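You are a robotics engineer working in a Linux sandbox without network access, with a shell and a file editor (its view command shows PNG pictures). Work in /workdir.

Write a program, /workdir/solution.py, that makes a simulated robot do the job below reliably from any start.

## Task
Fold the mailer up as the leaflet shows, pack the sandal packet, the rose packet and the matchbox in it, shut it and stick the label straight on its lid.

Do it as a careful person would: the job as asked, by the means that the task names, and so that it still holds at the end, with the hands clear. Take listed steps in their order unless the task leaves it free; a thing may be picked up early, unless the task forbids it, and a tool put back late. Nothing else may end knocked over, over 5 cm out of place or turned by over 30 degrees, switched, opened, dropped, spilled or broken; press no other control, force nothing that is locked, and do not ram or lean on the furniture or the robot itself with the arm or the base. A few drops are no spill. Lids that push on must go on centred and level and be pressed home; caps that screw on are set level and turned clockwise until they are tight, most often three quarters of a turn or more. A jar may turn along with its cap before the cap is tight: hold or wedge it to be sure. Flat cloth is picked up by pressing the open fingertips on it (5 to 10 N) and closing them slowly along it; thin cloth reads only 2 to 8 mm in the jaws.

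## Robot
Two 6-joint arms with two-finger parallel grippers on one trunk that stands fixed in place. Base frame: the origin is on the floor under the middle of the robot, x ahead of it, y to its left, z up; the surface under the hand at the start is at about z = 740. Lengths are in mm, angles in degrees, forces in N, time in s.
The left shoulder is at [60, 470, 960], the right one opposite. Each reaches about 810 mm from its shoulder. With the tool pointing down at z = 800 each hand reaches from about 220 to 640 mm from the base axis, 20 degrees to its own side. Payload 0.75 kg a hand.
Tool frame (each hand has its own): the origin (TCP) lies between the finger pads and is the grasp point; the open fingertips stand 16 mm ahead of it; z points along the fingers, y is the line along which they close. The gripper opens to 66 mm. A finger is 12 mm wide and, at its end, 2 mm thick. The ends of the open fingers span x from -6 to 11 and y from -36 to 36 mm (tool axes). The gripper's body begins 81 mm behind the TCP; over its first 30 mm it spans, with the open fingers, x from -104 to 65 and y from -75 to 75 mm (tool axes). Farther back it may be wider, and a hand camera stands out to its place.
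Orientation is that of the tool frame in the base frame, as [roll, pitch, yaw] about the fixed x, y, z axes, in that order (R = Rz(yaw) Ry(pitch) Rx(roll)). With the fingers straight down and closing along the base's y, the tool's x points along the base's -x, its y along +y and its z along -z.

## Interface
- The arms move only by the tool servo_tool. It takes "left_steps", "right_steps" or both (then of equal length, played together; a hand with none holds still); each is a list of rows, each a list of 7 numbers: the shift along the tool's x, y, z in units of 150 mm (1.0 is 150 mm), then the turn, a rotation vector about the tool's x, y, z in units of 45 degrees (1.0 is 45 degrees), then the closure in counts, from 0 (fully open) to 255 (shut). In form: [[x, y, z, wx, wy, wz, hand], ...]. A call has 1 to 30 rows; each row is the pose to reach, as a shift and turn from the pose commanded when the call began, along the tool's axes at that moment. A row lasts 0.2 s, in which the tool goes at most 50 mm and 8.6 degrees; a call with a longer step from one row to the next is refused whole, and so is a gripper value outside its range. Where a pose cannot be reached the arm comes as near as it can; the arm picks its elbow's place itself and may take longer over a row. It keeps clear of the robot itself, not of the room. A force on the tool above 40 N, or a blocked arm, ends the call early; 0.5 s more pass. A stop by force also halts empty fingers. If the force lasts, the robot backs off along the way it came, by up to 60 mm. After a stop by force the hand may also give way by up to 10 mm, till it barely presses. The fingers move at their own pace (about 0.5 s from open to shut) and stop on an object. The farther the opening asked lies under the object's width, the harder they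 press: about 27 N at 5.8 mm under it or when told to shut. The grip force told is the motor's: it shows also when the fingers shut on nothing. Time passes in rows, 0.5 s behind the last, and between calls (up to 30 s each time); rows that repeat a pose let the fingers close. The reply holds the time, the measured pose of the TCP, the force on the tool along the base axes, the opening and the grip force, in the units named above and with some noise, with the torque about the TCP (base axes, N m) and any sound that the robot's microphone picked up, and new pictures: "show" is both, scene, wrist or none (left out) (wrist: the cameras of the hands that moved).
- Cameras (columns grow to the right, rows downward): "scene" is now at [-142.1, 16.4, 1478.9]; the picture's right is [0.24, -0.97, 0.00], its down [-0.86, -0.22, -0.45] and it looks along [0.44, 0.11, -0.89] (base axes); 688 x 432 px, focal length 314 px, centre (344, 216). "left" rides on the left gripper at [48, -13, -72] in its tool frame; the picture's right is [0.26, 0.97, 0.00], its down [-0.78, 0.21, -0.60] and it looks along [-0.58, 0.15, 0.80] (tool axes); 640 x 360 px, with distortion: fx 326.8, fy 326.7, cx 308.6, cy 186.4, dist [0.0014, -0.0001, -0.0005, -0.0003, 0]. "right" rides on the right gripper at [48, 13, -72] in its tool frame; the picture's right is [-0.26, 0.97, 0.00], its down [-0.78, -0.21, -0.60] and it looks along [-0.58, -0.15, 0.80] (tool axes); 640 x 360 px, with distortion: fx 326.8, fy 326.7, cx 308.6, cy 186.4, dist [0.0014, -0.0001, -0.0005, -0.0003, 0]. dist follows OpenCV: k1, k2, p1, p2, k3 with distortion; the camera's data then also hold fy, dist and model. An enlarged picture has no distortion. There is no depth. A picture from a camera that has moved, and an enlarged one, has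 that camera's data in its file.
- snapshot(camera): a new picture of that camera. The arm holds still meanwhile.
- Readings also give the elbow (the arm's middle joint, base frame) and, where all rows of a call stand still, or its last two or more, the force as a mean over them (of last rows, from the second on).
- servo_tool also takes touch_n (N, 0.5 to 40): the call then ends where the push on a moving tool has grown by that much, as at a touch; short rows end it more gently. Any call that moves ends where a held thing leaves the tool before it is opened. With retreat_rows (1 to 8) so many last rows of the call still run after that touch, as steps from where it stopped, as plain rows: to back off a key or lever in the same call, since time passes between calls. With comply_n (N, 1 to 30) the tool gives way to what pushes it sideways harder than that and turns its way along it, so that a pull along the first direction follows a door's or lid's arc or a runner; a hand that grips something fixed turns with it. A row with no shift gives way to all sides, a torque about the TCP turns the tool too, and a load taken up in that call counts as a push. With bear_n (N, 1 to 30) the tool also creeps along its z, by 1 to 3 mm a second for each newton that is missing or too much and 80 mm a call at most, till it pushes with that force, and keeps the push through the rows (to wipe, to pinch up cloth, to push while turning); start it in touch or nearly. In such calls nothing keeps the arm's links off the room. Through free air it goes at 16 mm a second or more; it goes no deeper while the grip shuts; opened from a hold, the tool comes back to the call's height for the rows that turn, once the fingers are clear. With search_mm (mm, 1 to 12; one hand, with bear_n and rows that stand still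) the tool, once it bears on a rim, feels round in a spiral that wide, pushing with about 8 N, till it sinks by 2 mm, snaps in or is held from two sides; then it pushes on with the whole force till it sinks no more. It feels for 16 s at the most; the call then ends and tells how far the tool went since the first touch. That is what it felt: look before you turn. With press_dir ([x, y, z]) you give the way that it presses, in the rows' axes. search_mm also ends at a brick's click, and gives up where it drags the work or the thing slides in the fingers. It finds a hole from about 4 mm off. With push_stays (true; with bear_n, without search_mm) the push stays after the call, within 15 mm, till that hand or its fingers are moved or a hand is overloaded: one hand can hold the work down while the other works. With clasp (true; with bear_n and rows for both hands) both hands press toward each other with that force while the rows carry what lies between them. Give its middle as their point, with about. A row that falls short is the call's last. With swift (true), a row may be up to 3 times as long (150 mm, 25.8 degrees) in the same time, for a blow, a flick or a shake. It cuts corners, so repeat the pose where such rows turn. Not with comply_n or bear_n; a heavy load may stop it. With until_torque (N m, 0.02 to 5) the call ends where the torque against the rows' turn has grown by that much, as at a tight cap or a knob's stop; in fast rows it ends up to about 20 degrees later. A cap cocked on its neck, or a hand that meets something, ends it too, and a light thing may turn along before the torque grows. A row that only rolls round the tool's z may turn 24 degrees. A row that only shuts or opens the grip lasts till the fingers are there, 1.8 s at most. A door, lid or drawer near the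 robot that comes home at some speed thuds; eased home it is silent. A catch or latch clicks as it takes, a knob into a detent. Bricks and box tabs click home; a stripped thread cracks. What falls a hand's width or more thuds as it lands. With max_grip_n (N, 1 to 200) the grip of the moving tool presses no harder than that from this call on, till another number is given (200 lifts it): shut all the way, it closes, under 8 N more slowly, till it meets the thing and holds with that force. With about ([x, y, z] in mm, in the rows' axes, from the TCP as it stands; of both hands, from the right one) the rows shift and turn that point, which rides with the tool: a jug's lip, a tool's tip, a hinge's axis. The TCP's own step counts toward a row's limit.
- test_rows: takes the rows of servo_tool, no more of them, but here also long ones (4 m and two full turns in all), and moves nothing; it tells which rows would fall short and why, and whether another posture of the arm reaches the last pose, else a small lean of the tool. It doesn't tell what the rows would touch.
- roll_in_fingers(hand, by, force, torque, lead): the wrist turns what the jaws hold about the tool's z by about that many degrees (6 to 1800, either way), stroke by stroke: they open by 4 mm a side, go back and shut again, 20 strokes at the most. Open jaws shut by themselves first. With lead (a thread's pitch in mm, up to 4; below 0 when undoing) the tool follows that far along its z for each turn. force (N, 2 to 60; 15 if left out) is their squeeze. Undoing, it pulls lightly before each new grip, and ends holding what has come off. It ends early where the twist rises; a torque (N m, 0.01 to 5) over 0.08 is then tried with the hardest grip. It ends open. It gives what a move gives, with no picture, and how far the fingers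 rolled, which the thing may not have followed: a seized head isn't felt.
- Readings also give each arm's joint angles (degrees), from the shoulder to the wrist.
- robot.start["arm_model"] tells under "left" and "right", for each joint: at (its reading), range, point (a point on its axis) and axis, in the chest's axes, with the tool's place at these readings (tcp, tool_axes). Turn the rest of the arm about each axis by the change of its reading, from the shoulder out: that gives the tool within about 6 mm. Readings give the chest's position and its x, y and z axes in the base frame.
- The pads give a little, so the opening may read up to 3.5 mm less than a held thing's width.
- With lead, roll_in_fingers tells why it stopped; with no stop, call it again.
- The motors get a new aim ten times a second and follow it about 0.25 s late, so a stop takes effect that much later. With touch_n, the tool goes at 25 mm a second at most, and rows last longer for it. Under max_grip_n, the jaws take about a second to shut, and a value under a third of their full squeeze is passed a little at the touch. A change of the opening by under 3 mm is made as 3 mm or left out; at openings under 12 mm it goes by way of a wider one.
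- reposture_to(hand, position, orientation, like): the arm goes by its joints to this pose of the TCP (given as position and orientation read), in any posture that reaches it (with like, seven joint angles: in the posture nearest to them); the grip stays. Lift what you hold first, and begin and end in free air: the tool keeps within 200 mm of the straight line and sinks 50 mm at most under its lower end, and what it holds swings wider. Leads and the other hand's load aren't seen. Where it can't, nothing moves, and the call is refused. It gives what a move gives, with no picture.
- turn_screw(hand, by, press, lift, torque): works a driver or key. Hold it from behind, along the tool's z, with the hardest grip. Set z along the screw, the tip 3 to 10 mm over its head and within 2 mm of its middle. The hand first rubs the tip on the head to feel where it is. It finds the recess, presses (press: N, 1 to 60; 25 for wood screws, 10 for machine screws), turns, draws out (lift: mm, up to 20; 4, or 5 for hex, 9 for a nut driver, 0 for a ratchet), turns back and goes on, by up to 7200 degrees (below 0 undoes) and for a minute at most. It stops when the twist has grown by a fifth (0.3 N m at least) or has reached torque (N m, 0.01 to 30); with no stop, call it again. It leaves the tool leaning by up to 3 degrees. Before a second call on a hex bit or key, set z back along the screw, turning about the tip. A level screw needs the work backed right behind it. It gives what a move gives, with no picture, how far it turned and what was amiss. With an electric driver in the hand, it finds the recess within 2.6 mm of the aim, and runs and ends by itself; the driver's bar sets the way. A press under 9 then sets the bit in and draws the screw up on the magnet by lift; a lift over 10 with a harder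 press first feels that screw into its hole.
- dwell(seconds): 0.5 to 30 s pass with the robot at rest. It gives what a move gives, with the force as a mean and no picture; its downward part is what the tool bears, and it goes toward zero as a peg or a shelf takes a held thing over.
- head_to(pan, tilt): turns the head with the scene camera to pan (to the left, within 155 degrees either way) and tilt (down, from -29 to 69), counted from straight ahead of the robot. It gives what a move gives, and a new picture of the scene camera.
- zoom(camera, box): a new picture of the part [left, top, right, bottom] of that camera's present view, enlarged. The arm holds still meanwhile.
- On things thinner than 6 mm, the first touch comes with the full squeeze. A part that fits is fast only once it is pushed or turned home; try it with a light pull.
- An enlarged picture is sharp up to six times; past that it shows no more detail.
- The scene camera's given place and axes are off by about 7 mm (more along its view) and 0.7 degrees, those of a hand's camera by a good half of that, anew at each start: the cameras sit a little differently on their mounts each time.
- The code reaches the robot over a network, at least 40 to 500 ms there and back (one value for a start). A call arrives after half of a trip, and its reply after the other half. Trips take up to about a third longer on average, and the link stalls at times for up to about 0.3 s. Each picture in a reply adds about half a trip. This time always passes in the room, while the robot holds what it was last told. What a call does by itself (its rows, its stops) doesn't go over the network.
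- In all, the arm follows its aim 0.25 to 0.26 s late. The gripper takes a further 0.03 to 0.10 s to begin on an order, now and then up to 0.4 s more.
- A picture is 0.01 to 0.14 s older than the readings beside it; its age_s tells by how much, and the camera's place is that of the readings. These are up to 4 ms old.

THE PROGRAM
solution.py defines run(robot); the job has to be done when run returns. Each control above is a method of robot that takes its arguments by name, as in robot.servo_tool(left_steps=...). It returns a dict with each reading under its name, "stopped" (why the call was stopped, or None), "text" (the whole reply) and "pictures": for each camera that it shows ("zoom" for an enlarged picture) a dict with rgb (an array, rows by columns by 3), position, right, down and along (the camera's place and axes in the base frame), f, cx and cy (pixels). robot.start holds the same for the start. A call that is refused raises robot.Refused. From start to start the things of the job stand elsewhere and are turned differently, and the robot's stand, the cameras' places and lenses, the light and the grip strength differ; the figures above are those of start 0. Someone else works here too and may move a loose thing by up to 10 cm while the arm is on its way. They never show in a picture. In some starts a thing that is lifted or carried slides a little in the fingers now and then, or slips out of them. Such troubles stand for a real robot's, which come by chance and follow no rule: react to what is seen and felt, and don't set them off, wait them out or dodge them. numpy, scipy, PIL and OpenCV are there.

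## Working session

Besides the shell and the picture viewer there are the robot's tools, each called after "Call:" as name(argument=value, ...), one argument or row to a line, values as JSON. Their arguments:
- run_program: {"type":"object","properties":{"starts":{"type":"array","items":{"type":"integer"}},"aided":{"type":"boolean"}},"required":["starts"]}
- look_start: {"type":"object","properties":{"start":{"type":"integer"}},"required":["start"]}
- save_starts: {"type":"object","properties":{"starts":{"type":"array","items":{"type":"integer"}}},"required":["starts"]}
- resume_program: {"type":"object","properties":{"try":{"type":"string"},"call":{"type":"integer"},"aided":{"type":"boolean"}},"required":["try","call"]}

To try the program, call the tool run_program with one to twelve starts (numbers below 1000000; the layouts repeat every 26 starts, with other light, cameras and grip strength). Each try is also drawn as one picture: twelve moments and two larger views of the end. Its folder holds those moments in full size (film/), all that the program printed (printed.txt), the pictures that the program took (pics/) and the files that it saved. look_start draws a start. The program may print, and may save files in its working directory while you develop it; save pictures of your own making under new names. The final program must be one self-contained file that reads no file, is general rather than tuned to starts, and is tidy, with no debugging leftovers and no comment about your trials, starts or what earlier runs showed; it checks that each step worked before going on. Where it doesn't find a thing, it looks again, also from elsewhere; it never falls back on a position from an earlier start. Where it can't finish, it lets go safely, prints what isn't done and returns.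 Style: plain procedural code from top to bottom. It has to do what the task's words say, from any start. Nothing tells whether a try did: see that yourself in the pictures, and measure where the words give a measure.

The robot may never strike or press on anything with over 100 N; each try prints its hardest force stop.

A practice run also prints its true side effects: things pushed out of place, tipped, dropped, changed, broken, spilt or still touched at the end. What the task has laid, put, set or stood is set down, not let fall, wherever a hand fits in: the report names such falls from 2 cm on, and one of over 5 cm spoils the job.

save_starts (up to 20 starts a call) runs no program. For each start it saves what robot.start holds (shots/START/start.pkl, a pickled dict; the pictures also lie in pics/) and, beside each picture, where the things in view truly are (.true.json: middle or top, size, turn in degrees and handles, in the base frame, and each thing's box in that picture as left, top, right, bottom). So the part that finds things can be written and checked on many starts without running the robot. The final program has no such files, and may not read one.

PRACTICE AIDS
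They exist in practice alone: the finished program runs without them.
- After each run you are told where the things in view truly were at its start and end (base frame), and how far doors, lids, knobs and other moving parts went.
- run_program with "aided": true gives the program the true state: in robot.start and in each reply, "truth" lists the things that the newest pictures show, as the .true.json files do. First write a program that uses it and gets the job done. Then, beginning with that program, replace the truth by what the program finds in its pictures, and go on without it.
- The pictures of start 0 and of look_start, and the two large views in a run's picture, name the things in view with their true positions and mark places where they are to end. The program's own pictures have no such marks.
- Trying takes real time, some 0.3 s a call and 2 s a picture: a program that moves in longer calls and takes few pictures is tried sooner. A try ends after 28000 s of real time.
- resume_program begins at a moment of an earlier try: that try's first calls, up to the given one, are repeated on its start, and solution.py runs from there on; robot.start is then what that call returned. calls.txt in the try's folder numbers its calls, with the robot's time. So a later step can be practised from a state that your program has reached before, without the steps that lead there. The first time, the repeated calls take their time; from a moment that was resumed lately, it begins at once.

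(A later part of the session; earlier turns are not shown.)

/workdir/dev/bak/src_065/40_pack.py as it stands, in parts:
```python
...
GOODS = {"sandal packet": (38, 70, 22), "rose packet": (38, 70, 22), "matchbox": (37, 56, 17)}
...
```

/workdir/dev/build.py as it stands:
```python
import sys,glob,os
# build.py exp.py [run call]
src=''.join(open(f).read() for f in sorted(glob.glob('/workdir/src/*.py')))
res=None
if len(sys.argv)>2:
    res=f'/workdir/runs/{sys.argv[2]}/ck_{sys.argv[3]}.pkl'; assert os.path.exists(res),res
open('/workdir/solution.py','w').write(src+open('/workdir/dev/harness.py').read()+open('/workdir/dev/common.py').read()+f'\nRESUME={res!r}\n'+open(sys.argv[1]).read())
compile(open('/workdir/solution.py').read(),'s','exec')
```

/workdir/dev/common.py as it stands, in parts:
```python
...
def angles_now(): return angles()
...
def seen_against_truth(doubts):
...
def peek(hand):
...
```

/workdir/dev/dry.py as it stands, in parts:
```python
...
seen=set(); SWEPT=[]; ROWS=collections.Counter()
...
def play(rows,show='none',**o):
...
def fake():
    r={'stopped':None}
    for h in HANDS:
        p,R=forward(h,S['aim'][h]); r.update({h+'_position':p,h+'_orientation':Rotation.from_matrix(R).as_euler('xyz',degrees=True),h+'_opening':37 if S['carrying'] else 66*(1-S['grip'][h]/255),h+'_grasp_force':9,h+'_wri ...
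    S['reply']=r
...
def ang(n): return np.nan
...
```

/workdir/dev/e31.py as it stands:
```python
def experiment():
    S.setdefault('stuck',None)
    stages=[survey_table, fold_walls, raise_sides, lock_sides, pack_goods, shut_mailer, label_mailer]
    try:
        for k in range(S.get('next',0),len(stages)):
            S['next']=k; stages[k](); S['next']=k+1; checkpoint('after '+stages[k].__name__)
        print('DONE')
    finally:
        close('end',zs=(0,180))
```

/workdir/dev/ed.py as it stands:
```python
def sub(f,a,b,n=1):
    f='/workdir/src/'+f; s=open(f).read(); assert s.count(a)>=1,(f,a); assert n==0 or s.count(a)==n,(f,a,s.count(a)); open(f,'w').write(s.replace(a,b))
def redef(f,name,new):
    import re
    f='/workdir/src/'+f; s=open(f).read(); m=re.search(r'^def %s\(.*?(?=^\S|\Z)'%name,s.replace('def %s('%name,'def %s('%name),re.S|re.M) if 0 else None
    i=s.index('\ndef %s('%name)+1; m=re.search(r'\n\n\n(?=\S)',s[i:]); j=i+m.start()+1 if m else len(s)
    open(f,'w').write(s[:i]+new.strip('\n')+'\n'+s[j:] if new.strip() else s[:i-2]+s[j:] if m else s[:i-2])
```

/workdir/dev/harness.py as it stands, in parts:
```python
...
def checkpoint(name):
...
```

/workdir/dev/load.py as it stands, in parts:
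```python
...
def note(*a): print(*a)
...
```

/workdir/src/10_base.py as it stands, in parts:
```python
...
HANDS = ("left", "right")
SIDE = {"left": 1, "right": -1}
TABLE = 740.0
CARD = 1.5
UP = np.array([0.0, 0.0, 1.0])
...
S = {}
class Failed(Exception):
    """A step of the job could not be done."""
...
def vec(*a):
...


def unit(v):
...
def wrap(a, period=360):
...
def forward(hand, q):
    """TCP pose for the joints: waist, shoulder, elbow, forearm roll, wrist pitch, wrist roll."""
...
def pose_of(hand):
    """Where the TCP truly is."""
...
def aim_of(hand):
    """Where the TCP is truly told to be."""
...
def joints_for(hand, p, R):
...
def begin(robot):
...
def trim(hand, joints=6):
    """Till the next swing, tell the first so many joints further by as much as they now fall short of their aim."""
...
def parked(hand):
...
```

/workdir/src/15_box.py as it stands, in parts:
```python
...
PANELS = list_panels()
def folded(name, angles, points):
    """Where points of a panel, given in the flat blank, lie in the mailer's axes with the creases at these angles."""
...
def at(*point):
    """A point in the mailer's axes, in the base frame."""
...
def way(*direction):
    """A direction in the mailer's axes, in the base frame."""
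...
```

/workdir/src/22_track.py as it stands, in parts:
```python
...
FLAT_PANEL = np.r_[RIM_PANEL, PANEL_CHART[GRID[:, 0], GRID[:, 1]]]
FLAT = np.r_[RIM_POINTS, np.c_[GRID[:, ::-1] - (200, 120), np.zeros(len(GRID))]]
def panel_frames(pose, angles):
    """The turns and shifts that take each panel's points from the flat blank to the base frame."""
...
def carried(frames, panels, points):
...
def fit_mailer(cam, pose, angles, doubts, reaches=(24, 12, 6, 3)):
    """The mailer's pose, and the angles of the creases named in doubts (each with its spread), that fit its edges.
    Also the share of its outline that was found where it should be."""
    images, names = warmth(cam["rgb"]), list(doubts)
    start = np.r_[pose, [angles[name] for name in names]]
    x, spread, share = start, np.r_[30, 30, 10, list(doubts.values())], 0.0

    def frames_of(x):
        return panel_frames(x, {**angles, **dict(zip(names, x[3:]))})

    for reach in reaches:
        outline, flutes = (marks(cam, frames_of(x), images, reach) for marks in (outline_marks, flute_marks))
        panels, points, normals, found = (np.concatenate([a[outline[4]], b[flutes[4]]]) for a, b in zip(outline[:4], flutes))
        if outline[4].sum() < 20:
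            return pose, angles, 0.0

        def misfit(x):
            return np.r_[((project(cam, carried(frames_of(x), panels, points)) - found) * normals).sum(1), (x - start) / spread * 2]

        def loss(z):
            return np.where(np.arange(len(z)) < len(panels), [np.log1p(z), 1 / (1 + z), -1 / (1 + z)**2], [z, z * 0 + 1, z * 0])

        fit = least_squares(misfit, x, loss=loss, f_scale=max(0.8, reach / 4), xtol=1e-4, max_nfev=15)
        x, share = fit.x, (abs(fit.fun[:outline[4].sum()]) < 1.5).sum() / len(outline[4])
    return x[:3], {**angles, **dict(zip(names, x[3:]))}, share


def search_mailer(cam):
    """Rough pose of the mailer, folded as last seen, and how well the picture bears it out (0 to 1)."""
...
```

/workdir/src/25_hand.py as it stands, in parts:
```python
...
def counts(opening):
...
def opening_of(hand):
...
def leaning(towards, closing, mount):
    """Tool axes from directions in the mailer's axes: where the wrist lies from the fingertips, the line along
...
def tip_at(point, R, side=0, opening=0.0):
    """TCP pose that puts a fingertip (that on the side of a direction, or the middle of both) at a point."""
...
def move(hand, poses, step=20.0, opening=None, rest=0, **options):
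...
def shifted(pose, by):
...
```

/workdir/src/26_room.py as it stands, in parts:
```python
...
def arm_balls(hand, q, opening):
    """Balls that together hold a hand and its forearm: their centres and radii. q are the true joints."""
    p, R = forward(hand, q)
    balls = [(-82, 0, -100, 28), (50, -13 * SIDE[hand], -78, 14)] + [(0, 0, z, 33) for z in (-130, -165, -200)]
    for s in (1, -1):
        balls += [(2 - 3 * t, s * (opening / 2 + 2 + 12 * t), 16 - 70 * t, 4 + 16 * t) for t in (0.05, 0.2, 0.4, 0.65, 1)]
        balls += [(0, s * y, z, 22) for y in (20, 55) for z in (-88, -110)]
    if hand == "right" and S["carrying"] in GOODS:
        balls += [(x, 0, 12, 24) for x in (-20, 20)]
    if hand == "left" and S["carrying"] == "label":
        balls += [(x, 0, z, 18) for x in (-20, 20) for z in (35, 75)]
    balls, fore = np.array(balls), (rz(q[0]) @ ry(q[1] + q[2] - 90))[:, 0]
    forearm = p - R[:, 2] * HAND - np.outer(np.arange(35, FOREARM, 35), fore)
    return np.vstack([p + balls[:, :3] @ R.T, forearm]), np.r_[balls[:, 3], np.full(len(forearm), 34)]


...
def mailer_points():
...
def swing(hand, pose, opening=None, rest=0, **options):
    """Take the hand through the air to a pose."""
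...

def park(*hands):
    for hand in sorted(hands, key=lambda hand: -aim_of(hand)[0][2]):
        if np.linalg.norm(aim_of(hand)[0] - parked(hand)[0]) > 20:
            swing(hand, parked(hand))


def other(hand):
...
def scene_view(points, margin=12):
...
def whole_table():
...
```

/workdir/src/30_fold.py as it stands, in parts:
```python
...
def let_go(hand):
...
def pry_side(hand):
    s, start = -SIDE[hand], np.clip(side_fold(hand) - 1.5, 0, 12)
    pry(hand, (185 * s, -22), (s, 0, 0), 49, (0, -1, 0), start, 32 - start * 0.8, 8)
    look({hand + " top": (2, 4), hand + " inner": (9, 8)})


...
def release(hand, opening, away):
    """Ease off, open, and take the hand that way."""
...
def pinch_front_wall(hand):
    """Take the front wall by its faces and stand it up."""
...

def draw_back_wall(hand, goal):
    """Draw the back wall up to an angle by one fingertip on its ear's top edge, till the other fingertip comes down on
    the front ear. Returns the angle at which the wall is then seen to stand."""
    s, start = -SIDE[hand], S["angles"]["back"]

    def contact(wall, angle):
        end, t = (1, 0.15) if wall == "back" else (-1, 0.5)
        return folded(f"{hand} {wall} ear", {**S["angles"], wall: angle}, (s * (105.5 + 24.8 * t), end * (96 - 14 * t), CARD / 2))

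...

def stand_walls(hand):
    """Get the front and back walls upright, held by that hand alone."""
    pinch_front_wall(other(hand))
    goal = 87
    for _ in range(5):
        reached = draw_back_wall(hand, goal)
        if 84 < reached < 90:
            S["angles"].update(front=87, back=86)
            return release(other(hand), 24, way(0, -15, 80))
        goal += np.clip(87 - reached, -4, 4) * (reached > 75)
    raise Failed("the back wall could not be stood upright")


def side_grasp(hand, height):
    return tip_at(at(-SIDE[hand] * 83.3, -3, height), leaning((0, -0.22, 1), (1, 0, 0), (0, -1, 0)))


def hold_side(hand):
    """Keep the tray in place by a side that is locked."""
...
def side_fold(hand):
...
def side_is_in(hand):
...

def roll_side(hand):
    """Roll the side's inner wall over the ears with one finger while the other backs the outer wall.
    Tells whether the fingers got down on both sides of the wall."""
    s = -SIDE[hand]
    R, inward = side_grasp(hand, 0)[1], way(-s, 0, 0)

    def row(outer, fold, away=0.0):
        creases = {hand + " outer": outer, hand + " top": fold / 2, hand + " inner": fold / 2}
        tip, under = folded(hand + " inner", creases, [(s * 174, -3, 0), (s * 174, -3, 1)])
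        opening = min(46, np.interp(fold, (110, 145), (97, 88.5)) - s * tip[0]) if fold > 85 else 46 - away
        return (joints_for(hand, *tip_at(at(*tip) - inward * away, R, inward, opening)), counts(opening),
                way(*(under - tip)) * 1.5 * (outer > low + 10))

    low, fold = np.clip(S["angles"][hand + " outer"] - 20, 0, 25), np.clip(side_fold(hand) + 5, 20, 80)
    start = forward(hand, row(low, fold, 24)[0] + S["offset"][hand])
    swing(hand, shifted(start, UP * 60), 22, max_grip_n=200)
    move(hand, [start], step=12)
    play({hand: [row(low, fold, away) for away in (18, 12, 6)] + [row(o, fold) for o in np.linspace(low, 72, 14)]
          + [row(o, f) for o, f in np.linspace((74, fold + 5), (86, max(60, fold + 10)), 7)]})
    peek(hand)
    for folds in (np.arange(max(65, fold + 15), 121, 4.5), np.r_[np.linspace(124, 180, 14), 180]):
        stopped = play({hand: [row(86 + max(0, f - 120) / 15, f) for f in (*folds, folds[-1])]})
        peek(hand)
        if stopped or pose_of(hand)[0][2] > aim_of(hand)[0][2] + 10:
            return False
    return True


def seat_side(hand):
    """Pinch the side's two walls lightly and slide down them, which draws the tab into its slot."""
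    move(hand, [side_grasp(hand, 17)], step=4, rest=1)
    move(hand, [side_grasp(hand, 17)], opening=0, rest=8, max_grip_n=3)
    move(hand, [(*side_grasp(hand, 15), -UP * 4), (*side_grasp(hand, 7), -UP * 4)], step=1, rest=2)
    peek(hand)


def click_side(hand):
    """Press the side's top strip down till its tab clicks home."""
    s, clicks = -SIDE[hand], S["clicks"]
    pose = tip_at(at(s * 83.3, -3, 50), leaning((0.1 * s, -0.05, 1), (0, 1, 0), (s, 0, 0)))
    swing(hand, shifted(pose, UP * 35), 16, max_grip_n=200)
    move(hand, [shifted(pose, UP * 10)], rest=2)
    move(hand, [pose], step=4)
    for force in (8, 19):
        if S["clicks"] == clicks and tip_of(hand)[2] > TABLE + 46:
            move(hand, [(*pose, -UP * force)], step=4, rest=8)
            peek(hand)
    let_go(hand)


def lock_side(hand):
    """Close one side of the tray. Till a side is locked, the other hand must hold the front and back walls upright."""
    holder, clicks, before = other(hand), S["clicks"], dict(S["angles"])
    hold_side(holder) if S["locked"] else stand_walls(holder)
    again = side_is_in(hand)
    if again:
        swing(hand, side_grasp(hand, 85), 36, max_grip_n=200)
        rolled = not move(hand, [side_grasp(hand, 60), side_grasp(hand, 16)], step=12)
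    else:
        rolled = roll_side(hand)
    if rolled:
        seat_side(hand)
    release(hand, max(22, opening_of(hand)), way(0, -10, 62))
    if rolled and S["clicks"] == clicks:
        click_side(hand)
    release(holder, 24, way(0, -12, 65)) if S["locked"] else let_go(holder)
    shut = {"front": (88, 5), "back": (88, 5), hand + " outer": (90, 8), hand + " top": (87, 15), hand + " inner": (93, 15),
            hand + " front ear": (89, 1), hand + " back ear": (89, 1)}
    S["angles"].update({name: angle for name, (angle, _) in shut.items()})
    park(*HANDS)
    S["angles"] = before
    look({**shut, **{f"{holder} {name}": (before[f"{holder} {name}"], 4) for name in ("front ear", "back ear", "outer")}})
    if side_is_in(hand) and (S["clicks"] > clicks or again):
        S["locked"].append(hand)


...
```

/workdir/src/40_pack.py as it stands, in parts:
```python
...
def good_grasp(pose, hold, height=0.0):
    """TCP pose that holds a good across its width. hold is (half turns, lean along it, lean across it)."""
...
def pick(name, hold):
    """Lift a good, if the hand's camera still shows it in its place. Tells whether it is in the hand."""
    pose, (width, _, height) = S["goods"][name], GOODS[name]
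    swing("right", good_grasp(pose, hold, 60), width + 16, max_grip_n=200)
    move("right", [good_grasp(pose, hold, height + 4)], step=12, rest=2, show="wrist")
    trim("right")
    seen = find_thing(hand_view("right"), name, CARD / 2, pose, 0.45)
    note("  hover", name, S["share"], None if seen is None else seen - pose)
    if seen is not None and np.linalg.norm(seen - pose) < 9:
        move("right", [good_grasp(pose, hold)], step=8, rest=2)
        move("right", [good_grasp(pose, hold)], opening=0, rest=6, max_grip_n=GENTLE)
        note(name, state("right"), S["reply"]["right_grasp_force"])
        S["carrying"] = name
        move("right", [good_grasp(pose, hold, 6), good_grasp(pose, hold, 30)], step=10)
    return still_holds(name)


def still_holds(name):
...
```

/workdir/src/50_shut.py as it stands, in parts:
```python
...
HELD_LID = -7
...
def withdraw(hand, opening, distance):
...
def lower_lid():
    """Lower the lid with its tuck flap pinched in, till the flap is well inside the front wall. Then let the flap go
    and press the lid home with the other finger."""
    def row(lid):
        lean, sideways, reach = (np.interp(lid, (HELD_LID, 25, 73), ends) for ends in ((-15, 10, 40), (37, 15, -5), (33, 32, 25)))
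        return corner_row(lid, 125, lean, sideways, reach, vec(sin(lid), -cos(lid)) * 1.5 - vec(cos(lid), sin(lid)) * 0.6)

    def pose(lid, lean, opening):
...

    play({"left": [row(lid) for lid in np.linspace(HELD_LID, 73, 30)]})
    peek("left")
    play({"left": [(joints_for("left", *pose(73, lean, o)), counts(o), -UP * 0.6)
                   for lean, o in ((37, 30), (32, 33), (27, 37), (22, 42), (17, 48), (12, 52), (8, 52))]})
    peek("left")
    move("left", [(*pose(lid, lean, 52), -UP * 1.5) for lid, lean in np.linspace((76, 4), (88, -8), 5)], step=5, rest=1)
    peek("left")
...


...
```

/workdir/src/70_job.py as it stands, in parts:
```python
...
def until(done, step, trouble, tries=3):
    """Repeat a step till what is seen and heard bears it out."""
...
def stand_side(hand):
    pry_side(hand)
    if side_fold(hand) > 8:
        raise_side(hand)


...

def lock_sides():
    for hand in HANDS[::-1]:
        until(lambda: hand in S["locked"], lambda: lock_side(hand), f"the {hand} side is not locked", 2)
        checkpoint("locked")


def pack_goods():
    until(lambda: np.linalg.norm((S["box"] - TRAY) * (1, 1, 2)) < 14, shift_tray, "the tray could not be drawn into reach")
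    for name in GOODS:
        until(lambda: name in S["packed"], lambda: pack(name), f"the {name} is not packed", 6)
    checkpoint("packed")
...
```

```bash
cd /workdir && cat > /tmp/e.py <<'EOF'
exec(open('/workdir/dev/ed.py').read())
sub('30_fold.py','start, 32 - start * 0.8, 8)','start, 28.5 - start * 0.6, 8)')
sub('70_job.py','if side_fold(hand) > 8:','if side_fold(hand) > 6.5:')
redef('30_fold.py','draw_back_wall','''
def draw_back_wall(hand):
    """Draw the back wall up by one fingertip on its ear's top edge, till the other fingertip comes down on the front ear.
    The nearer together the fingers are, the further the wall comes. Tells whether it is then seen to stand upright."""
    s, start, goal = -SIDE[hand], S["angles"]["back"], 87.0

    def contact(wall, angle):
        end, t = (1, 0.25) if wall == "back" else (-1, 0.6)
        return folded(f"{hand} {wall} ear", {**S["angles"], wall: angle}, (s * (105.5 + 24.8 * t), end * (96 - 14 * t), CARD / 2))

    span = contact("back", 87) - contact("front", 87)
    R = leaning(np.cross((1, 0, 0), unit(span)) + (0.3 * s, 0, 0), span, (-s, 0, 0))

    def opening():
        return np.linalg.norm(span) - 3 - 1.5 * (goal - 87)

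    def pose(back, push, lift=0.0):
        spot = contact("back", back) - (s * np.interp(back, (start, 87), (1, 3)), 1.5, 0)
        strut = unit(vec(spot[0], 51, 0) - spot)
        return (*tip_at(at(*spot) + UP * lift, R, way(0, 1, 0), opening()),
                way(*strut) * push - way(0, 1, 0) * min(push, (back - start) / 14))

    swing(hand, shifted(pose(start, 0), way(s * 30, -15, 50)), opening(), max_grip_n=200)
    move(hand, [pose(start - 3, 0, 10)], step=10, rest=2)
    trim(hand, 1)
    move(hand, [pose(start - 3, 0), (*pose(start - 3, 0)[:2], -UP * 5)], step=3, rest=1)
    legs = np.linspace(start, goal - 1, 10)[1:].reshape(3, 3)
    for _ in range(4):
        for leg in legs:
            peek(hand)
            trim(hand, 1)
            move(hand, [pose(angle, 5) for angle in leg], step=3)
        move(hand, [(*pose(goal, 0)[:2], way(0, -1.5, -8))], step=3, rest=2)
        peek(hand)
        reached = glance({"front": (87, 2), "back": (86, 8), hand + " outer": (S["angles"][hand + " outer"], 10)}, {"back": 72})[1]["back"]
        if 84.5 < reached < 90.3 or reached < 72:
            break
        move(hand, [pose(angle, 5) for angle in (goal - 4, goal - 8, goal - 12)], step=3)
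        goal = np.clip(goal + np.clip(87 - reached, -5, 6), 79, 97)
        move(hand, [pose(goal - 12, 5)], step=3, opening=opening(), rest=2)
        legs = [goal - vec(9, 5, 1)]
    return 84.5 < reached < 90.3
''')
redef('30_fold.py','stand_walls','''
def stand_walls(hand):
    """Get the front and back walls upright, held by that hand alone. Tells whether they stand; if not, it lets go."""
    helper, before = other(hand), dict(S["angles"])
    pinch_front_wall(helper)
    S["box"] = glance({"front": (87, 3), "back": (before["back"], 3)})[0]
    drawn = draw_back_wall(hand)
    release(helper, 24, way(0, -15, 80))
    move(helper, [shifted(aim_of(helper), way(-SIDE[helper] * 130, 0, 10))], step=30, rest=1)
    S["box"], seen = glance({"front": (86, 6), "back": (86, 6), hand + " outer": (before[hand + " outer"], 10)}, {"back": 72})
    if drawn and min(seen["front"], seen["back"]) > 83.5:
        S["angles"].update(front=87, back=86)
        return True
    let_go(hand)
    look({name: (before[name], 5) for name in PANELS if name in ("front", "back") or "ear" in name or "outer" in name})
    return False
''')
redef('30_fold.py','roll_side','''
def roll_side(hand):
    """Roll the side's inner wall over the ears with one finger while the other backs the outer wall. The finger starts
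    near the creases, so that the outer of the two gives first. Tells whether the fingers got down on both sides of the wall."""
    s = -SIDE[hand]
    R, inward = side_grasp(hand, 0)[1], way(-s, 0, 0)

    def row(outer, fold, away=0.0):
        top = min(0.7 * fold, 88)
        reach = max(np.interp(outer, (40, 72), (35, 16)), np.interp(fold, (50, 120, 155, 180), (16, 35, 35, 26)))
        creases = {hand + " outer": outer, hand + " top": top, hand + " inner": fold - top}
        tip, under = folded(hand + " inner", creases, [(s * (138.7 + reach), -3, z) for z in (0, 1)])
        opening = min(46, np.interp(fold, (110, 145), (97, 88.5)) - s * tip[0]) if fold > 85 else 46 - away
        return (joints_for(hand, *tip_at(at(*tip) - inward * away, R, inward, opening)), counts(opening),
                way(*(under - tip)) * 60 / (reach + 4) * np.clip((outer - low - 10) / 30, 0, 1))

    low, fold = np.clip(S["angles"][hand + " outer"] - 20, 0, 25), np.clip(side_fold(hand) + 5, 20, 80)
    start = forward(hand, row(low, fold, 24)[0] + S["offset"][hand])
    swing(hand, shifted(start, UP * 60), 22, max_grip_n=200)
    move(hand, [start], step=12)
    play({hand: [row(low, fold, away) for away in (18, 12, 6)] + [row(o, fold) for o in np.linspace(low, 72, 14)]})
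    peek(hand)
    play({hand: [row(o, f) for o, f in np.linspace((74, fold + 5), (86, max(60, fold + 10)), 7)]})
    peek(hand)
    for folds in (np.arange(max(65, fold + 15), 121, 4.5), np.r_[np.linspace(124, 180, 14), 180]):
        stopped = play({hand: [row(86 + max(0, f - 120) / 15, f) for f in (*folds, folds[-1])]})
        peek(hand)
        if stopped or pose_of(hand)[0][2] > aim_of(hand)[0][2] + 10:
            return False
    return True
''')
redef('30_fold.py','seat_side','''
def seat_side(hand):
    """Pinch the side's two walls lightly and slide down them, which draws the tab into its slot."""
    clicks = S["clicks"]
    move(hand, [side_grasp(hand, 23)], opening=0, rest=8, max_grip_n=3)
    if opening_of(hand) > 7.5:
        move(hand, [side_grasp(hand, 24)], rest=5, max_grip_n=15)
    for heights, grip, push in (((21, 14), 3, 4), ((12, 6), 7, 9)):
        if S["clicks"] == clicks:
            move(hand, [(*side_grasp(hand, z), -UP * push) for z in heights], step=1, rest=2, max_grip_n=grip)
            peek(hand)
''')
sub('30_fold.py','pose = tip_at(at(s * 83.3, -3, 50), leaning((0.1 * s, -0.05, 1), (0, 1, 0), (s, 0, 0)))','pose = tip_at(at(s * 81.5, -3, 50), leaning((-0.14 * s, -0.05, 1), (0, 1, 0), (s, 0, 0)))')
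redef('30_fold.py','lock_side','''
def lock_side(hand):
    """Close one side of the tray. Till a side is locked, the other hand must hold the front and back walls upright."""
    holder = other(hand)
    if S["locked"]:
        hold_side(holder)
    elif not stand_walls(holder):
        return
    before = dict(S["angles"])
    rolled = roll_side(hand)
    if rolled:
        seat_side(hand)
    release(hand, max(22, opening_of(hand)), way(0, -10, 62))
    if rolled and S["clicks"] <= len(S["locked"]):
        click_side(hand)
    release(holder, 24, way(0, -12, 65)) if S["locked"] else let_go(holder)
    shut = {"front": (88, 5), "back": (88, 5), hand + " outer": (90, 8), hand + " top": (87, 15), hand + " inner": (93, 15),
            hand + " front ear": (89, 1), hand + " back ear": (89, 1)}
    S["angles"].update({name: angle for name, (angle, _) in shut.items()})
    park(*HANDS)
    S["angles"] = before
    look({**shut, **{f"{holder} {name}": (before[f"{holder} {name}"], 4) for name in ("front ear", "back ear", "outer")}})
    if side_is_in(hand):
        S["locked"].append(hand)
''')
redef('70_job.py','lock_sides','''
def lock_sides():
    for hand in HANDS[::-1]:
        until(lambda: hand in S["locked"], lambda: lock_side(hand), f"the {hand} side is not locked", 2 if S["locked"] else 4)
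        checkpoint("locked")
    for hand in HANDS[::-1]:
        if S["clicks"] < 2:
            click_side(hand)
            look()
''')
# looking
sub('22_track.py','''    return x[:3], {**angles, **dict(zip(names, x[3:]))}, share''','''    return x[:3], {**angles, **dict(zip(names, x[3:]))}, share * all((-15 < x[3:]) & (x[3:] < 140))''')
redef('26_room.py','look','''
def best_fit(cam, guesses, spreads):
    """The fit of the mailer from the first guess at its creases' angles, unless a later one is clearly better."""
    best = fit_mailer(cam, S["box"], guesses[0], spreads)
    for angles in guesses[1:]:
        if best[2] < 0.85:
            fit = fit_mailer(cam, S["box"], angles, spreads)
            best = fit if fit[2] > best[2] + 0.02 else best
    return best


def glance(doubts, *others):
    """The mailer's pose and its creases' angles while the hands stay on it. doubts gives the likely angles of creases
    that have moved and by how much they may be off; others are further guesses."""
    likely = {**S["angles"], **{name: angle for name, (angle, _) in doubts.items()}}
    cam = scene_view(carried(panel_frames(S["box"], likely), FLAT_PANEL, FLAT), 18)
    pose, angles, share = best_fit(cam, [likely] + [{**likely, **guess} for guess in others], {name: spread for name, (_, spread) in doubts.items()})
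    note("  glance", share, pose - S["box"], *["%s=%.1f(%.1f)" % (name, angles[name], ang(name)) for name in doubts])
    return pose if share > 0.5 and np.linalg.norm(pose - S["box"]) < 10 else S["box"], angles


def look(doubts=None):
    """With the hands out of the way, find the mailer again, and the angles of those creases that are in doubt."""
    park(*HANDS)
    doubts = {**{name: (S["angles"][name], 1.5) for name in ("front", "back")}, **(doubts or {})}
    before, spreads = S["box"], {name: spread for name, (_, spread) in doubts.items()}
    guesses = [{**S["angles"], **{name: angle for name, (angle, _) in doubts.items()}}, S["angles"]]
    for attempt in range(3):
        if attempt:
            S["angles"] = guesses[attempt - 1]
            S["box"] = search_mailer(whole_table())[0]
        S["angles"] = guesses[0]
        pose, angles, share = best_fit(scene_view(mailer_points(), 18), guesses, spreads)
        if share > 0.55:
            S["box"], S["angles"] = vec(*pose[:2], wrap(pose[2] + 90) - 90), angles
            note("look", share, seen_against_truth(spreads))
            return
        note("  lost %.2f" % share, pose, angles_now())
        S["box"] = before
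    raise Failed("the mailer was lost from sight")
''')
sub('26_room.py','''        balls += [(0, s * y, z, 22) for y in (20, 55) for z in (-88, -110)]
''','''        balls += [(x, s * y, -93, 19) for x in (-12, 12) for y in (14, 40, 64)] + [(0, s * y, -112, 23) for y in (20, 55)]
        balls += [(x, s * (opening / 2 + 12), -72, 14) for x in (-21, 21)]
''')
sub('40_pack.py','''        S["carrying"] = name
        move("right", [good_grasp(pose, hold, 6), good_grasp(pose, hold, 30)], step=10)
    return still_holds(name)''','''        if abs(opening_of("right") - width) < 6:
            S["carrying"] = name
        else:
            move("right", [good_grasp(pose, hold)], opening=max(width + 16, opening_of("right") + 8), rest=2)
        move("right", [good_grasp(pose, hold, 6), good_grasp(pose, hold, 30)], step=10)
    return still_holds(name)''')
sub('50_shut.py','(HELD_LID, 25, 73), ends)','(HELD_LID, 25, 78), ends)')
sub('50_shut.py','np.linspace(HELD_LID, 73, 30)','np.linspace(HELD_LID, 78, 30)')
sub('50_shut.py','''    play({"left": [(joints_for("left", *pose(73, lean, o)), counts(o), -UP * 0.6)
                   for lean, o in ((37, 30), (32, 33), (27, 37), (22, 42), (17, 48), (12, 52), (8, 52))]})''','''    play({"left": [(joints_for("left", *pose(78, lean, o)), counts(o), -UP * 2)
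                   for lean, o in ((35, 26), (30, 26), (25, 30), (19, 35), (13, 42), (8, 52), (6, 52))]})''')
sub('50_shut.py','np.linspace((76, 4), (88, -8), 5)','np.linspace((80, 2), (88, -8), 4)')
sub('50_shut.py','-UP * 1.5) for lid, lean','-UP * 2) for lid, lean')
open('/workdir/src/70_job.py','a').write('''

def let_go_of_all():
    """Set down what is still held, open both hands and take them away."""
    if S["carrying"] in GOODS:
        p, R = aim_of("right")
        move("right", [(vec(*p[:2], TABLE + 26), R)], step=5, touch_n=6)
    S["carrying"] = None
    for hand in HANDS:
        if not is_parked(hand):
            withdraw(hand, opening_of(hand) + 14, 50)
    park(*HANDS)


def run(robot):
    begin(robot)
    steps = [(survey_table, "finding the things"), (fold_walls, "folding up the front and back walls and their ears"),
             (raise_sides, "raising the sides"), (lock_sides, "locking the sides"), (pack_goods, "packing the goods"),
             (shut_mailer, "shutting the lid"), (label_mailer, "sticking on the label")]
    for k, (step, _) in enumerate(steps):
        try:
            step()
        except (Failed, robot.Refused) as trouble:
            print(f"Stopped, as {trouble}. Not done: {', '.join(what for _, what in steps[k:])}.")
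            let_go_of_all()
            return
    print("The mailer is folded, packed, shut and labelled.")
''')
sub('26_room.py','''def park(*hands):
    for hand in sorted(hands, key=lambda hand: -aim_of(hand)[0][2]):
        if np.linalg.norm(aim_of(hand)[0] - parked(hand)[0]) > 20:''','''def is_parked(hand):
    return np.linalg.norm(aim_of(hand)[0] - parked(hand)[0]) < 20


def park(*hands):
    for hand in sorted(hands, key=lambda hand: -aim_of(hand)[0][2]):
        if not is_parked(hand):''')
EOF
python3 /tmp/e.py && python3 dev/build.py dev/e31.py && time python3 dev/d1.py "[(352,-12,-90),(349,-40,-87),(352,30,-93)]"
```

```text
(352, -12, -90)
  pry<pry_front_wall<start_front_wall<fold_walls left plate 1.2
  raise_front_wall<crease_walls<fold_walls left plate 2.5
  roll_side<lock_side<lock_sides hands 3.7
  seat_side<lock_side<lock_sides hands 0.7
  release<lock_side<lock_sides hands 3.1
  lower_lid<shut_lid<shut_mailer left plate 1.1
{'rows': 2307, 'calls': 225} 3
(349, -40, -87)
  pry<pry_front_wall<start_front_wall<fold_walls left plate -1.7
  raise_front_wall<crease_walls<fold_walls left plate -5.6
  raise_side<stand_side<raise_sides left joint4 0.8 [-52.  26. 124. -44.   7. -10.]
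  roll_side<lock_side<lock_sides hands 3.7
  seat_side<lock_side<lock_sides hands 0.7
  release<lock_side<lock_sides hands 3.1
  lower_lid<shut_lid<shut_mailer left plate -1.9
{'rows': 2316, 'calls': 225} 4
(352, 30, -93)
  pry<pry_front_wall<start_front_wall<fold_walls left plate 2.1
  roll_side<lock_side<lock_sides hands 3.7
  seat_side<lock_side<lock_sides hands 0.7
  release<lock_side<lock_sides hands 3.1
  lower_lid<shut_lid<shut_mailer left plate 1.3
{'rows': 2311, 'calls': 225} 4
real	0m11.376s
user	0m11.128s
sys	0m0.156s
```

```bash
cd /workdir && (timeout 570 python3 dev/d2.py "range(0,13)" > /tmp/a.txt 2>&1 & timeout 570 python3 dev/d2.py "range(13,26)" > /tmp/b.txt 2>&1; wait); cat /tmp/a.txt /tmp/b.txt | cut -c1-200 | head -90
```

```text
0
   FAILED the goods could not be cleared away ['<module>', 'set_out', 'until'] [388. -16. -81.]
1
   FAILED the goods could not be cleared away ['<module>', 'set_out', 'until'] [351.  -5. -79.]
2
   FAILED the goods could not be cleared away ['<module>', 'set_out', 'until'] [366. -54. -87.]
3
   FAILED the goods could not be cleared away ['<module>', 'set_out', 'until'] [392.  21. -67.]
4
   FAILED the goods could not be cleared away ['<module>', 'set_out', 'until'] [314. -67. -91.]
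5
   FAILED the goods could not be cleared away ['<module>', 'set_out', 'until'] [ 343.   91. -120.]
6
   FAILED the goods could not be cleared away ['<module>', 'set_out', 'until'] [382.  90.  20.]
7
   FAILED the goods could not be cleared away ['<module>', 'set_out', 'until'] [ 372.   41. -100.]
8
   FAILED the goods could not be cleared away ['<module>', 'set_out', 'until'] [361. -50. -79.]
9
   FAILED the goods could not be cleared away ['<module>', 'set_out', 'until'] [399. 142. -82.]
10
   FAILED the goods could not be cleared away ['<module>', 'set_out', 'until'] [299. -30. -98.]
11
   FAILED the goods could not be cleared away ['<module>', 'set_out', 'until'] [335. -21. -87.]
12
   FAILED the goods could not be cleared away ['<module>', 'set_out', 'until'] [312.  28. -87.]
13
   work [349. -12. -90.] 15 {'rows': 81, 'calls': 9} 1
   FAILED the sandal packet is not packed ['<module>', 'pack_goods', 'until'] [349. -12. -90.]
14
   FAILED the goods could not be cleared away ['<module>', 'set_out', 'until'] [415. 103. -64.]
15
   FAILED the goods could not be cleared away ['<module>', 'set_out', 'until'] [345. -67. -83.]
16
   FAILED the goods could not be cleared away ['<module>', 'set_out', 'until'] [355.  -1. -90.]
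17
   FAILED the goods could not be cleared away ['<module>', 'set_out', 'until'] [ 365.   45. -108.]
18
   work [352. -12. -90.] 24 {'rows': 79, 'calls': 9} 2
   FAILED the sandal packet is not packed ['<module>', 'pack_goods', 'until'] [352. -12. -90.]
19
   FAILED the goods could not be cleared away ['<module>', 'set_out', 'until'] [ 345.   42. -100.]
20
   FAILED the goods could not be cleared away ['<module>', 'set_out', 'until'] [372.  30. -71.]
21
   FAILED the goods could not be cleared away ['<module>', 'set_out', 'until'] [ 370.  -58. -113.]
22
   FAILED the goods could not be cleared away ['<module>', 'set_out', 'until'] [369. -80. -60.]
23
   FAILED the goods could not be cleared away ['<module>', 'set_out', 'until'] [340. -29. -73.]
24
   FAILED the goods could not be cleared away ['<module>', 'set_out', 'until'] [ 342.   25. -106.]
25
   FAILED the goods could not be cleared away ['<module>', 'set_out', 'until'] [285. -38. -95.]
```

```bash
cd /workdir && sed -i "s/37 if S\['carrying'\] else 66/37 if S['carrying'] or (h=='right' and S['grip'][h]==255 and 'pick' in where()) else 66/" dev/dry.py && (timeout 570 python3 dev/d2.py "range(0,13)" > /tmp/a.txt 2>&1 & timeout 570 python3 dev/d2.py "range(13,26)" > /tmp/b.txt 2>&1; wait); cat /tmp/a.txt /tmp/b.txt | cut -c1-150 | grep -v "plate -\?[0-3]\." | tr '\n' '|' | sed 's/  */ /g; s/{[^}]*}//g' | cut -c1-5000
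```

```text
0| work [352. -12. -90.] 16  2| pick<pack<pack_goods right clutter 2.1| hover label (1, 35, 0)| take_label<stick_label<label_mailer left clutter -1.1|1| work [352. -12. -90.] 15  2| hover label (1, 35, 0)| take_label<stick_label<label_mailer left clutter -1.1|2| work [352. -20. -90.] 17  2| hover label (1, 35, 0)| take_label<stick_label<label_mailer left clutter -1.1|3| work [352. -12. -90.] 19  3| hover label (1, 35, -5)| take_label<stick_label<label_mailer left clutter -1.7|4| work [352. -32. -90.] 15  2| hover label (1, 45, 0)| take_label<stick_label<label_mailer left clutter -0.5|5| work [352. -12. -90.] 19  2| hover label (1, 35, 0)| take_label<stick_label<label_mailer left clutter -1.1|6| swing<put_aside<<genexpr><clear_the_way<set_out right clutter 2.8| set_down<put_aside<<genexpr><clear_the_way<set_out right clutter 2.9| work [352. -12. -90.] 29  5| pick<pack<pack_goods right clutter 2.6| hover label (1, 35, 0)| take_label<stick_label<label_mailer left clutter -1.1|7| work [352. -12. -90.] 36  2| hover label (1, 35, -5)| take_label<stick_label<label_mailer left clutter -1.7|8| work [352. -36. -90.] 16  2| hover label (1, 45, 0)| take_label<stick_label<label_mailer left clutter -0.5|9| work [352. 36. -93.] 16  3| hover label (1, 35, 0)| take_label<stick_label<label_mailer left clutter -1.1|10| work [349. -12. -90.] 15  2| hover label (0, 55, 0)| take_label<stick_label<label_mailer left clutter -0.6|11| work [349. -12. -90.] 15  2| hover label (1, 35, 0)| take_label<stick_label<label_mailer left clutter -1.1|12| work [349. -44. -87.] 4  2| hover label (1, 35, 0)| take_label<stick_label<label_mailer left clutter -1.1|13| work [349. -12. -90.] 15  2| hover label (1, 35, 0)| take_label<stick_label<label_mailer left clutter -1.1|14| work [352. -12. -90.] 18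  3| hover label (1, 35, 0)| take_label<stick_label<label_mailer left clutter -1.1|15| work [352. -20. -93.] 17  2| pick<put_aside<pack<pack_goods right clutter 1.8| hover label (1, 35, 5)| take_label<stick_label<label_mailer left clutter -0.5|16| work [349. -12. -90.] 16  2| hover label (1, 35, 0)| take_label<stick_label<label_mailer left clutter -1.1|17| work [352. -44. -90.] 11  2| hover label (1, 35, 0)| take_label<stick_label<label_mailer left clutter -1.1|18| work [352. -12. -90.] 24  2| hover label (1, 35, 0)| take_label<stick_label<label_mailer left clutter -1.1|19| work [349. -12. -90.] 15  2| hover label (1, 35, 0)| take_label<stick_label<label_mailer left clutter -1.1|20| work [352. -20. -90.] 16  2| hover label (1, 35, 0)| take_label<stick_label<label_mailer left clutter -1.1|21| work [352. -12. -90.] 32  2| hover label (1, 35, 0)| take_label<stick_label<label_mailer left clutter -1.1|22| work [352. -12. -90.] 17  2| hover label (1, 35, 0)| take_label<stick_label<label_mailer left clutter -1.1|23| work [349. -36. -90.] 15  2| hover label (1, 35, 0)| take_label<stick_label<label_mailer left clutter -1.1|24| work [352. -12. -90.] 27  2| hover label (1, 35, 0)| take_label<stick_label<label_mailer left clutter -1.1|25| work [349. -36. -87.] 13  2| hover label (1, 35, 0)| take_label<stick_label<label_mailer left clutter -1.1|
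```

```bash
cd /workdir && python3 dev/build.py dev/e31.py
```

```text
(no output)
```

Call:
run_program(
  starts=[1,2,6,7,10,11,17,19,21,22,24,25],
  aided=true,
)

```text
start 1: the program ran to its end; ended at 1382 s after 507 calls; force stops 0; side effects: none; picture: runs/074_start1/film.png
truly, at the start (base frame, mm): mailer middle [351.0, -5.0, 741.0], turned -79.0 degrees; sandal packet middle [302.0, -263.0, 751.0], turned 172.0 degrees; mailer inside top [354.0, -5.0, 742.0], turned -79.0 degrees; rose packet middle [577.0, -246.0, 751.0], turned 127.0 degrees; matchbox middle [412.0, -234.0, 748.0], turned 70.0 degrees; label middle [487.0, 286.0, 815.0], turned -90.0 degrees; mailer left outer wall middle [329.0, 103.0, 741.0], turned to -0.0 degrees (shut 90.0, open 0.0); mailer left wall top middle [324.0, 128.0, 741.0], turned to -0.0 degrees (shut 90.0, open 0.0); mailer left back ear middle [402.0, 112.0, 741.0], turned to 0.0 degrees (shut 90.0, open 0.0); mailer left front ear middle [258.0, 84.0, 741.0], turned to -0.0 degrees (shut 90.0, open 0.0); mailer left inner wall middle [319.0, 154.0, 741.0], turned to 0.0 degrees (shut 90.0, open 0.0); mailer back wall middle [424.0, 9.0, 741.0], turned to -0.0 degrees (shut 90.0, open 0.0); mailer front wall middle [277.0, -20.0, 741.0], turned to 0.0 degrees (shut 90.0, open 0.0); mailer left lid wing middle [480.0, 117.0, 741.0], turned to 0.0 degrees (shut 90.0, open 0.0); mailer lid middle [497.0, 23.0, 741.0], turned to -0.0 degrees (shut 90.0, open 0.0); mailer right outer wall middle [372.0, -113.0, 741.0], turned to -0.0 degrees (shut 90.0, open 0.0)
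truly, at the end (base frame, mm): label middle [416.0, -27.0, 788.0], turned -87.0 degrees; purple pot middle [330.0, -436.0, 762.0], turned -90.0 degrees; green pot middle [330.0, -360.0, 762.0], turned -90.0 degrees; red pot middle [330.0, -512.0, 762.0], turned -90.0 degrees; yellow pot middle [330.0, -588.0, 762.0], turned -90.0 degrees; short divider middle [515.0, -431.0, 761.0], turned 0.0 degrees; short divider middle [515.0, -395.0, 761.0], turned 0.0 degrees; long divider middle [515.0, -359.0, 761.0], turned 0.0 degrees; label feeder middle [530.0, 286.0, 777.0], turned -90.0 degrees; gift box middle [515.0, -590.0, 777.0], turned -90.0 degrees; brass burner middle [395.0, -710.0, 768.0], turned -90.0 degrees; mailer right wall top middle [417.0, -96.0, 789.0], turned to 87.2 degrees (shut 90.0, open 0.0); mailer right outer wall middle [417.0, -98.0, 765.0], turned to 89.4 degrees (shut 90.0, open 0.0); mailer left wall top middle [413.0, 71.0, 789.0], turned to 87.5 degrees (shut 90.0, open 0.0); mailer right inner wall middle [417.0, -93.0, 766.0], turned to 92.0 degrees (shut 90.0, open 0.0); mailer right lid wing middle [416.0, -90.0, 769.0], turned to 90.3 degrees (shut 90.0, open 0.0)
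truly, parts that move: mailer left outer wall turns from 90 (shut) to 0 (open) degrees: -0 at the start, -0.6 to 95.9 on the way, 89.4 at the end; mailer left wall top turns from 90 (shut) to 0 (open) degrees: -0 at the start, -0 to 95.9 on the way, 87.5 at the end; mailer left back ear turns from 90 (shut) to 0 (open) degrees: 0 at the start, 0 to 148 on the way, 89.4 at the end; mailer left front ear turns from 90 (shut) to 0 (open) degrees: -0 at the start, -0 to 142 on the way, 89.4 at the end; mailer left inner wall turns from 90 (shut) to 0 (open) degrees: 0 at the start, 0 to 102.4 on the way, 91.6 at the end; mailer back wall turns from 90 (shut) to 0 (open) degrees: -0 at the start, -0 to 100.2 on the way, 91.1 at the end; mailer front wall turns from 90 (shut) to 0 (open) degrees: 0 at the start, -6.3 to 134.8 on the way, 89.4 at the end; mailer left lid wing turns from 90 (shut) to 0 (open) degrees: 0 at the start, -0.5 to 152.9 on the way, 90.6 at the end
DONE

start 2: the program ran to its end; ended at 1149 s after 443 calls; force stops 0; side effects: none; picture: runs/074_start2/film.png
truly, at the start (base frame, mm): mailer middle [366.0, -54.0, 741.0], turned -87.0 degrees; sandal packet middle [540.0, -158.0, 753.0], turned -65.0 degrees; mailer inside top [370.0, -53.0, 742.0], turned -87.0 degrees; rose packet middle [653.0, -235.0, 751.0], turned -170.0 degrees; matchbox middle [364.0, -218.0, 750.0], turned -77.0 degrees; label middle [405.0, 278.0, 815.0], turned -60.0 degrees; mailer left outer wall middle [359.0, 56.0, 741.0], turned to -0.0 degrees (shut 90.0, open 0.0); mailer left wall top middle [358.0, 82.0, 741.0], turned to -0.0 degrees (shut 90.0, open 0.0); mailer left inner wall middle [356.0, 108.0, 741.0], turned to -0.0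 degrees (shut 90.0, open 0.0); mailer left front ear middle [286.0, 47.0, 741.0], turned to -0.0 degrees (shut 90.0, open 0.0); mailer left back ear middle [433.0, 56.0, 741.0], turned to 0.0 degrees (shut 90.0, open 0.0); mailer front wall middle [292.0, -58.0, 741.0], turned to -0.0 degrees (shut 90.0, open 0.0); mailer back wall middle [441.0, -49.0, 741.0], turned to -0.0 degrees (shut 90.0, open 0.0); mailer left lid wing middle [511.0, 50.0, 741.0], turned to 0.0 degrees (shut 90.0, open 0.0); mailer right front ear middle [299.0, -163.0, 741.0], turned to -0.0 degrees (shut 90.0, open 0.0); mailer right outer wall middle [373.0, -163.0, 741.0], turned to -0.0 degrees (shut 90.0, open 0.0)
truly, at the end (base frame, mm): label middle [417.0, -22.0, 789.0], turned -89.0 degrees; purple pot middle [330.0, -436.0, 762.0], turned -90.0 degrees; green pot middle [330.0, -360.0, 762.0], turned -90.0 degrees; red pot middle [330.0, -512.0, 762.0], turned -90.0 degrees; label feeder middle [442.0, 300.0, 777.0], turned -60.0 degrees; yellow pot middle [330.0, -588.0, 762.0], turned -90.0 degrees; short divider middle [515.0, -395.0, 761.0], turned 0.0 degrees; short divider middle [515.0, -431.0, 761.0], turned 0.0 degrees; long divider middle [515.0, -359.0, 761.0], turned 0.0 degrees; gift box middle [515.0, -590.0, 777.0], turned -90.0 degrees; brass burner middle [395.0, -710.0, 768.0], turned -90.0 degrees; mailer left wall top middle [414.0, 81.0, 789.0], turned to 87.2 degrees (shut 90.0, open 0.0); mailer right wall top middle [416.0, -86.0, 789.0], turned to 88.7 degrees (shut 90.0, open 0.0); mailer left outer wall middle [414.0, 83.0, 765.0], turned to 89.4 degrees (shut 90.0, open 0.0); mailer right outer wall middle [416.0, -89.0, 765.0], turned to 89.4 degrees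 (shut 90.0, open 0.0); mailer left inner wall middle [414.0, 78.0, 766.0], turned to 92.0 degrees (shut 90.0, open 0.0)
truly, parts that move: mailer left outer wall turns from 90 (shut) to 0 (open) degrees: -0 at the start, -0.6 to 93 on the way, 89.4 at the end; mailer left wall top turns from 90 (shut) to 0 (open) degrees: -0 at the start, -0 to 90 on the way, 87.2 at the end; mailer left inner wall turns from 90 (shut) to 0 (open) degrees: -0 at the start, -0 to 107.6 on the way, 92 at the end; mailer left front ear turns from 90 (shut) to 0 (open) degrees: -0 at the start, -0.1 to 141 on the way, 89.4 at the end; mailer left back ear turns from 90 (shut) to 0 (open) degrees: 0 at the start, 0 to 145.8 on the way, 89.4 at the end; mailer front wall turns from 90 (shut) to 0 (open) degrees: -0 at the start, -7.2 to 133.7 on the way, 89.4 at the end; mailer back wall turns from 90 (shut) to 0 (open) degrees: -0 at the start, -0 to 101.9 on the way, 90.9 at the end; mailer left lid wing turns from 90 (shut) to 0 (open) degrees: 0 at the start, 0 to 151.5 on the way, 89.6 at the end
DONE

start 6: the program ran to its end; ended at 1313 s after 494 calls; force stops 0; side effects: none; picture: runs/074_start6/film.png
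truly, at the start (base frame, mm): mailer middle [382.0, 90.0, 741.0], turned 20.0 degrees; sandal packet middle [494.0, -81.0, 751.0], turned 177.0 degrees; mailer inside top [380.0, 93.0, 742.0], turned 20.0 degrees; rose packet middle [574.0, -190.0, 751.0], turned 76.0 degrees; matchbox middle [570.0, 10.0, 748.0], turned -131.0 degrees; label middle [451.0, 284.0, 815.0], turned -86.0 degrees; mailer left front ear middle [308.0, -15.0, 741.0], turned to -0.0 degrees (shut 90.0, open 0.0); mailer back wall middle [356.0, 160.0, 741.0], turned to 0.0 degrees (shut 90.0, open 0.0); mailer left back ear middle [258.0, 123.0, 741.0], turned to 0.0 degrees (shut 90.0, open 0.0); mailer lid middle [331.0, 230.0, 741.0], turned to 0.0 degrees (shut 90.0, open 0.0); mailer left lid wing middle [241.0, 199.0, 741.0], turned to -0.0 degrees (shut 90.0, open 0.0); mailer front wall middle [407.0, 19.0, 741.0], turned to 0.0 degrees (shut 90.0, open 0.0); mailer left outer wall middle [278.0, 52.0, 741.0], turned to -0.0 degrees (shut 90.0, open 0.0); mailer left wall top middle [254.0, 43.0, 741.0], turned to 0.0 degrees (shut 90.0, open 0.0); mailer left inner wall middle [229.0, 35.0, 741.0], turned to 0.0 degrees (shut 90.0, open 0.0); mailer tuck flap middle [308.0, 296.0, 741.0], turned to -0.0 degrees (shut 90.0, open 0.0)
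truly, at the end (base frame, mm): label middle [412.0, -13.0, 789.0], turned -90.0 degrees; purple pot middle [280.0, -386.0, 762.0], turned -90.0 degrees; red pot middle [280.0, -462.0, 762.0], turned -90.0 degrees; green pot middle [280.0, -310.0, 762.0], turned -90.0 degrees; yellow pot middle [280.0, -538.0, 762.0], turned -90.0 degrees; short divider middle [465.0, -381.0, 761.0], turned 0.0 degrees; short divider middle [465.0, -345.0, 761.0], turned 0.0 degrees; long divider middle [465.0, -309.0, 761.0], turned 0.0 degrees; gift box middle [465.0, -540.0, 777.0], turned -90.0 degrees; label feeder middle [493.0, 287.0, 777.0], turned -86.0 degrees; brass burner middle [345.0, -660.0, 768.0], turned -90.0 degrees; mailer left wall top middle [413.0, 87.0, 789.0], turned to 87.6 degrees (shut 90.0, open 0.0); mailer right wall top middle [411.0, -80.0, 789.0], turned to 88.5 degrees (shut 90.0, open 0.0); mailer left outer wall middle [413.0, 89.0, 765.0], turned to 89.4 degrees (shut 90.0, open 0.0); mailer left lid wing middle [412.0, 81.0, 769.0], turned to 88.7 degrees (shut 90.0, open 0.0); mailer left inner wall middle [413.0, 84.0, 766.0], turned to 91.5 degrees (shut 90.0, open 0.0)
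truly, parts that move: mailer left front ear turns from 90 (shut) to 0 (open) degrees: -0 at the start, -0.1 to 143 on the way, 89.4 at the end; mailer back wall turns from 90 (shut) to 0 (open) degrees: 0 at the start, 0 to 101.9 on the way, 90.9 at the end; mailer left back ear turns from 90 (shut) to 0 (open) degrees: 0 at the start, 0 to 148 on the way, 89.4 at the end; mailer lid turns from 90 (shut) to 0 (open) degrees: 0 at the start, -7.8 to 91.5 on the way, 91.5 at the end; mailer left lid wing turns from 90 (shut) to 0 (open) degrees: -0 at the start, -0.1 to 149.6 on the way, 88.7 at the end; mailer front wall turns from 90 (shut) to 0 (open) degrees: 0 at the start, -6.9 to 136.6 on the way, 89.4 at the end; mailer left outer wall turns from 90 (shut) to 0 (open) degrees: -0 at the start, -0.6 to 95.3 on the way, 89.4 at the end; mailer left wall top turns from 90 (shut) to 0 (open) degrees: 0 at the start, 0 to 97.3 on the way, 87.6 at the end
DONE

start 7: the program ran to its end; ended at 1143 s after 434 calls; force stops 0; side effects: none; picture: runs/074_start7/film.png
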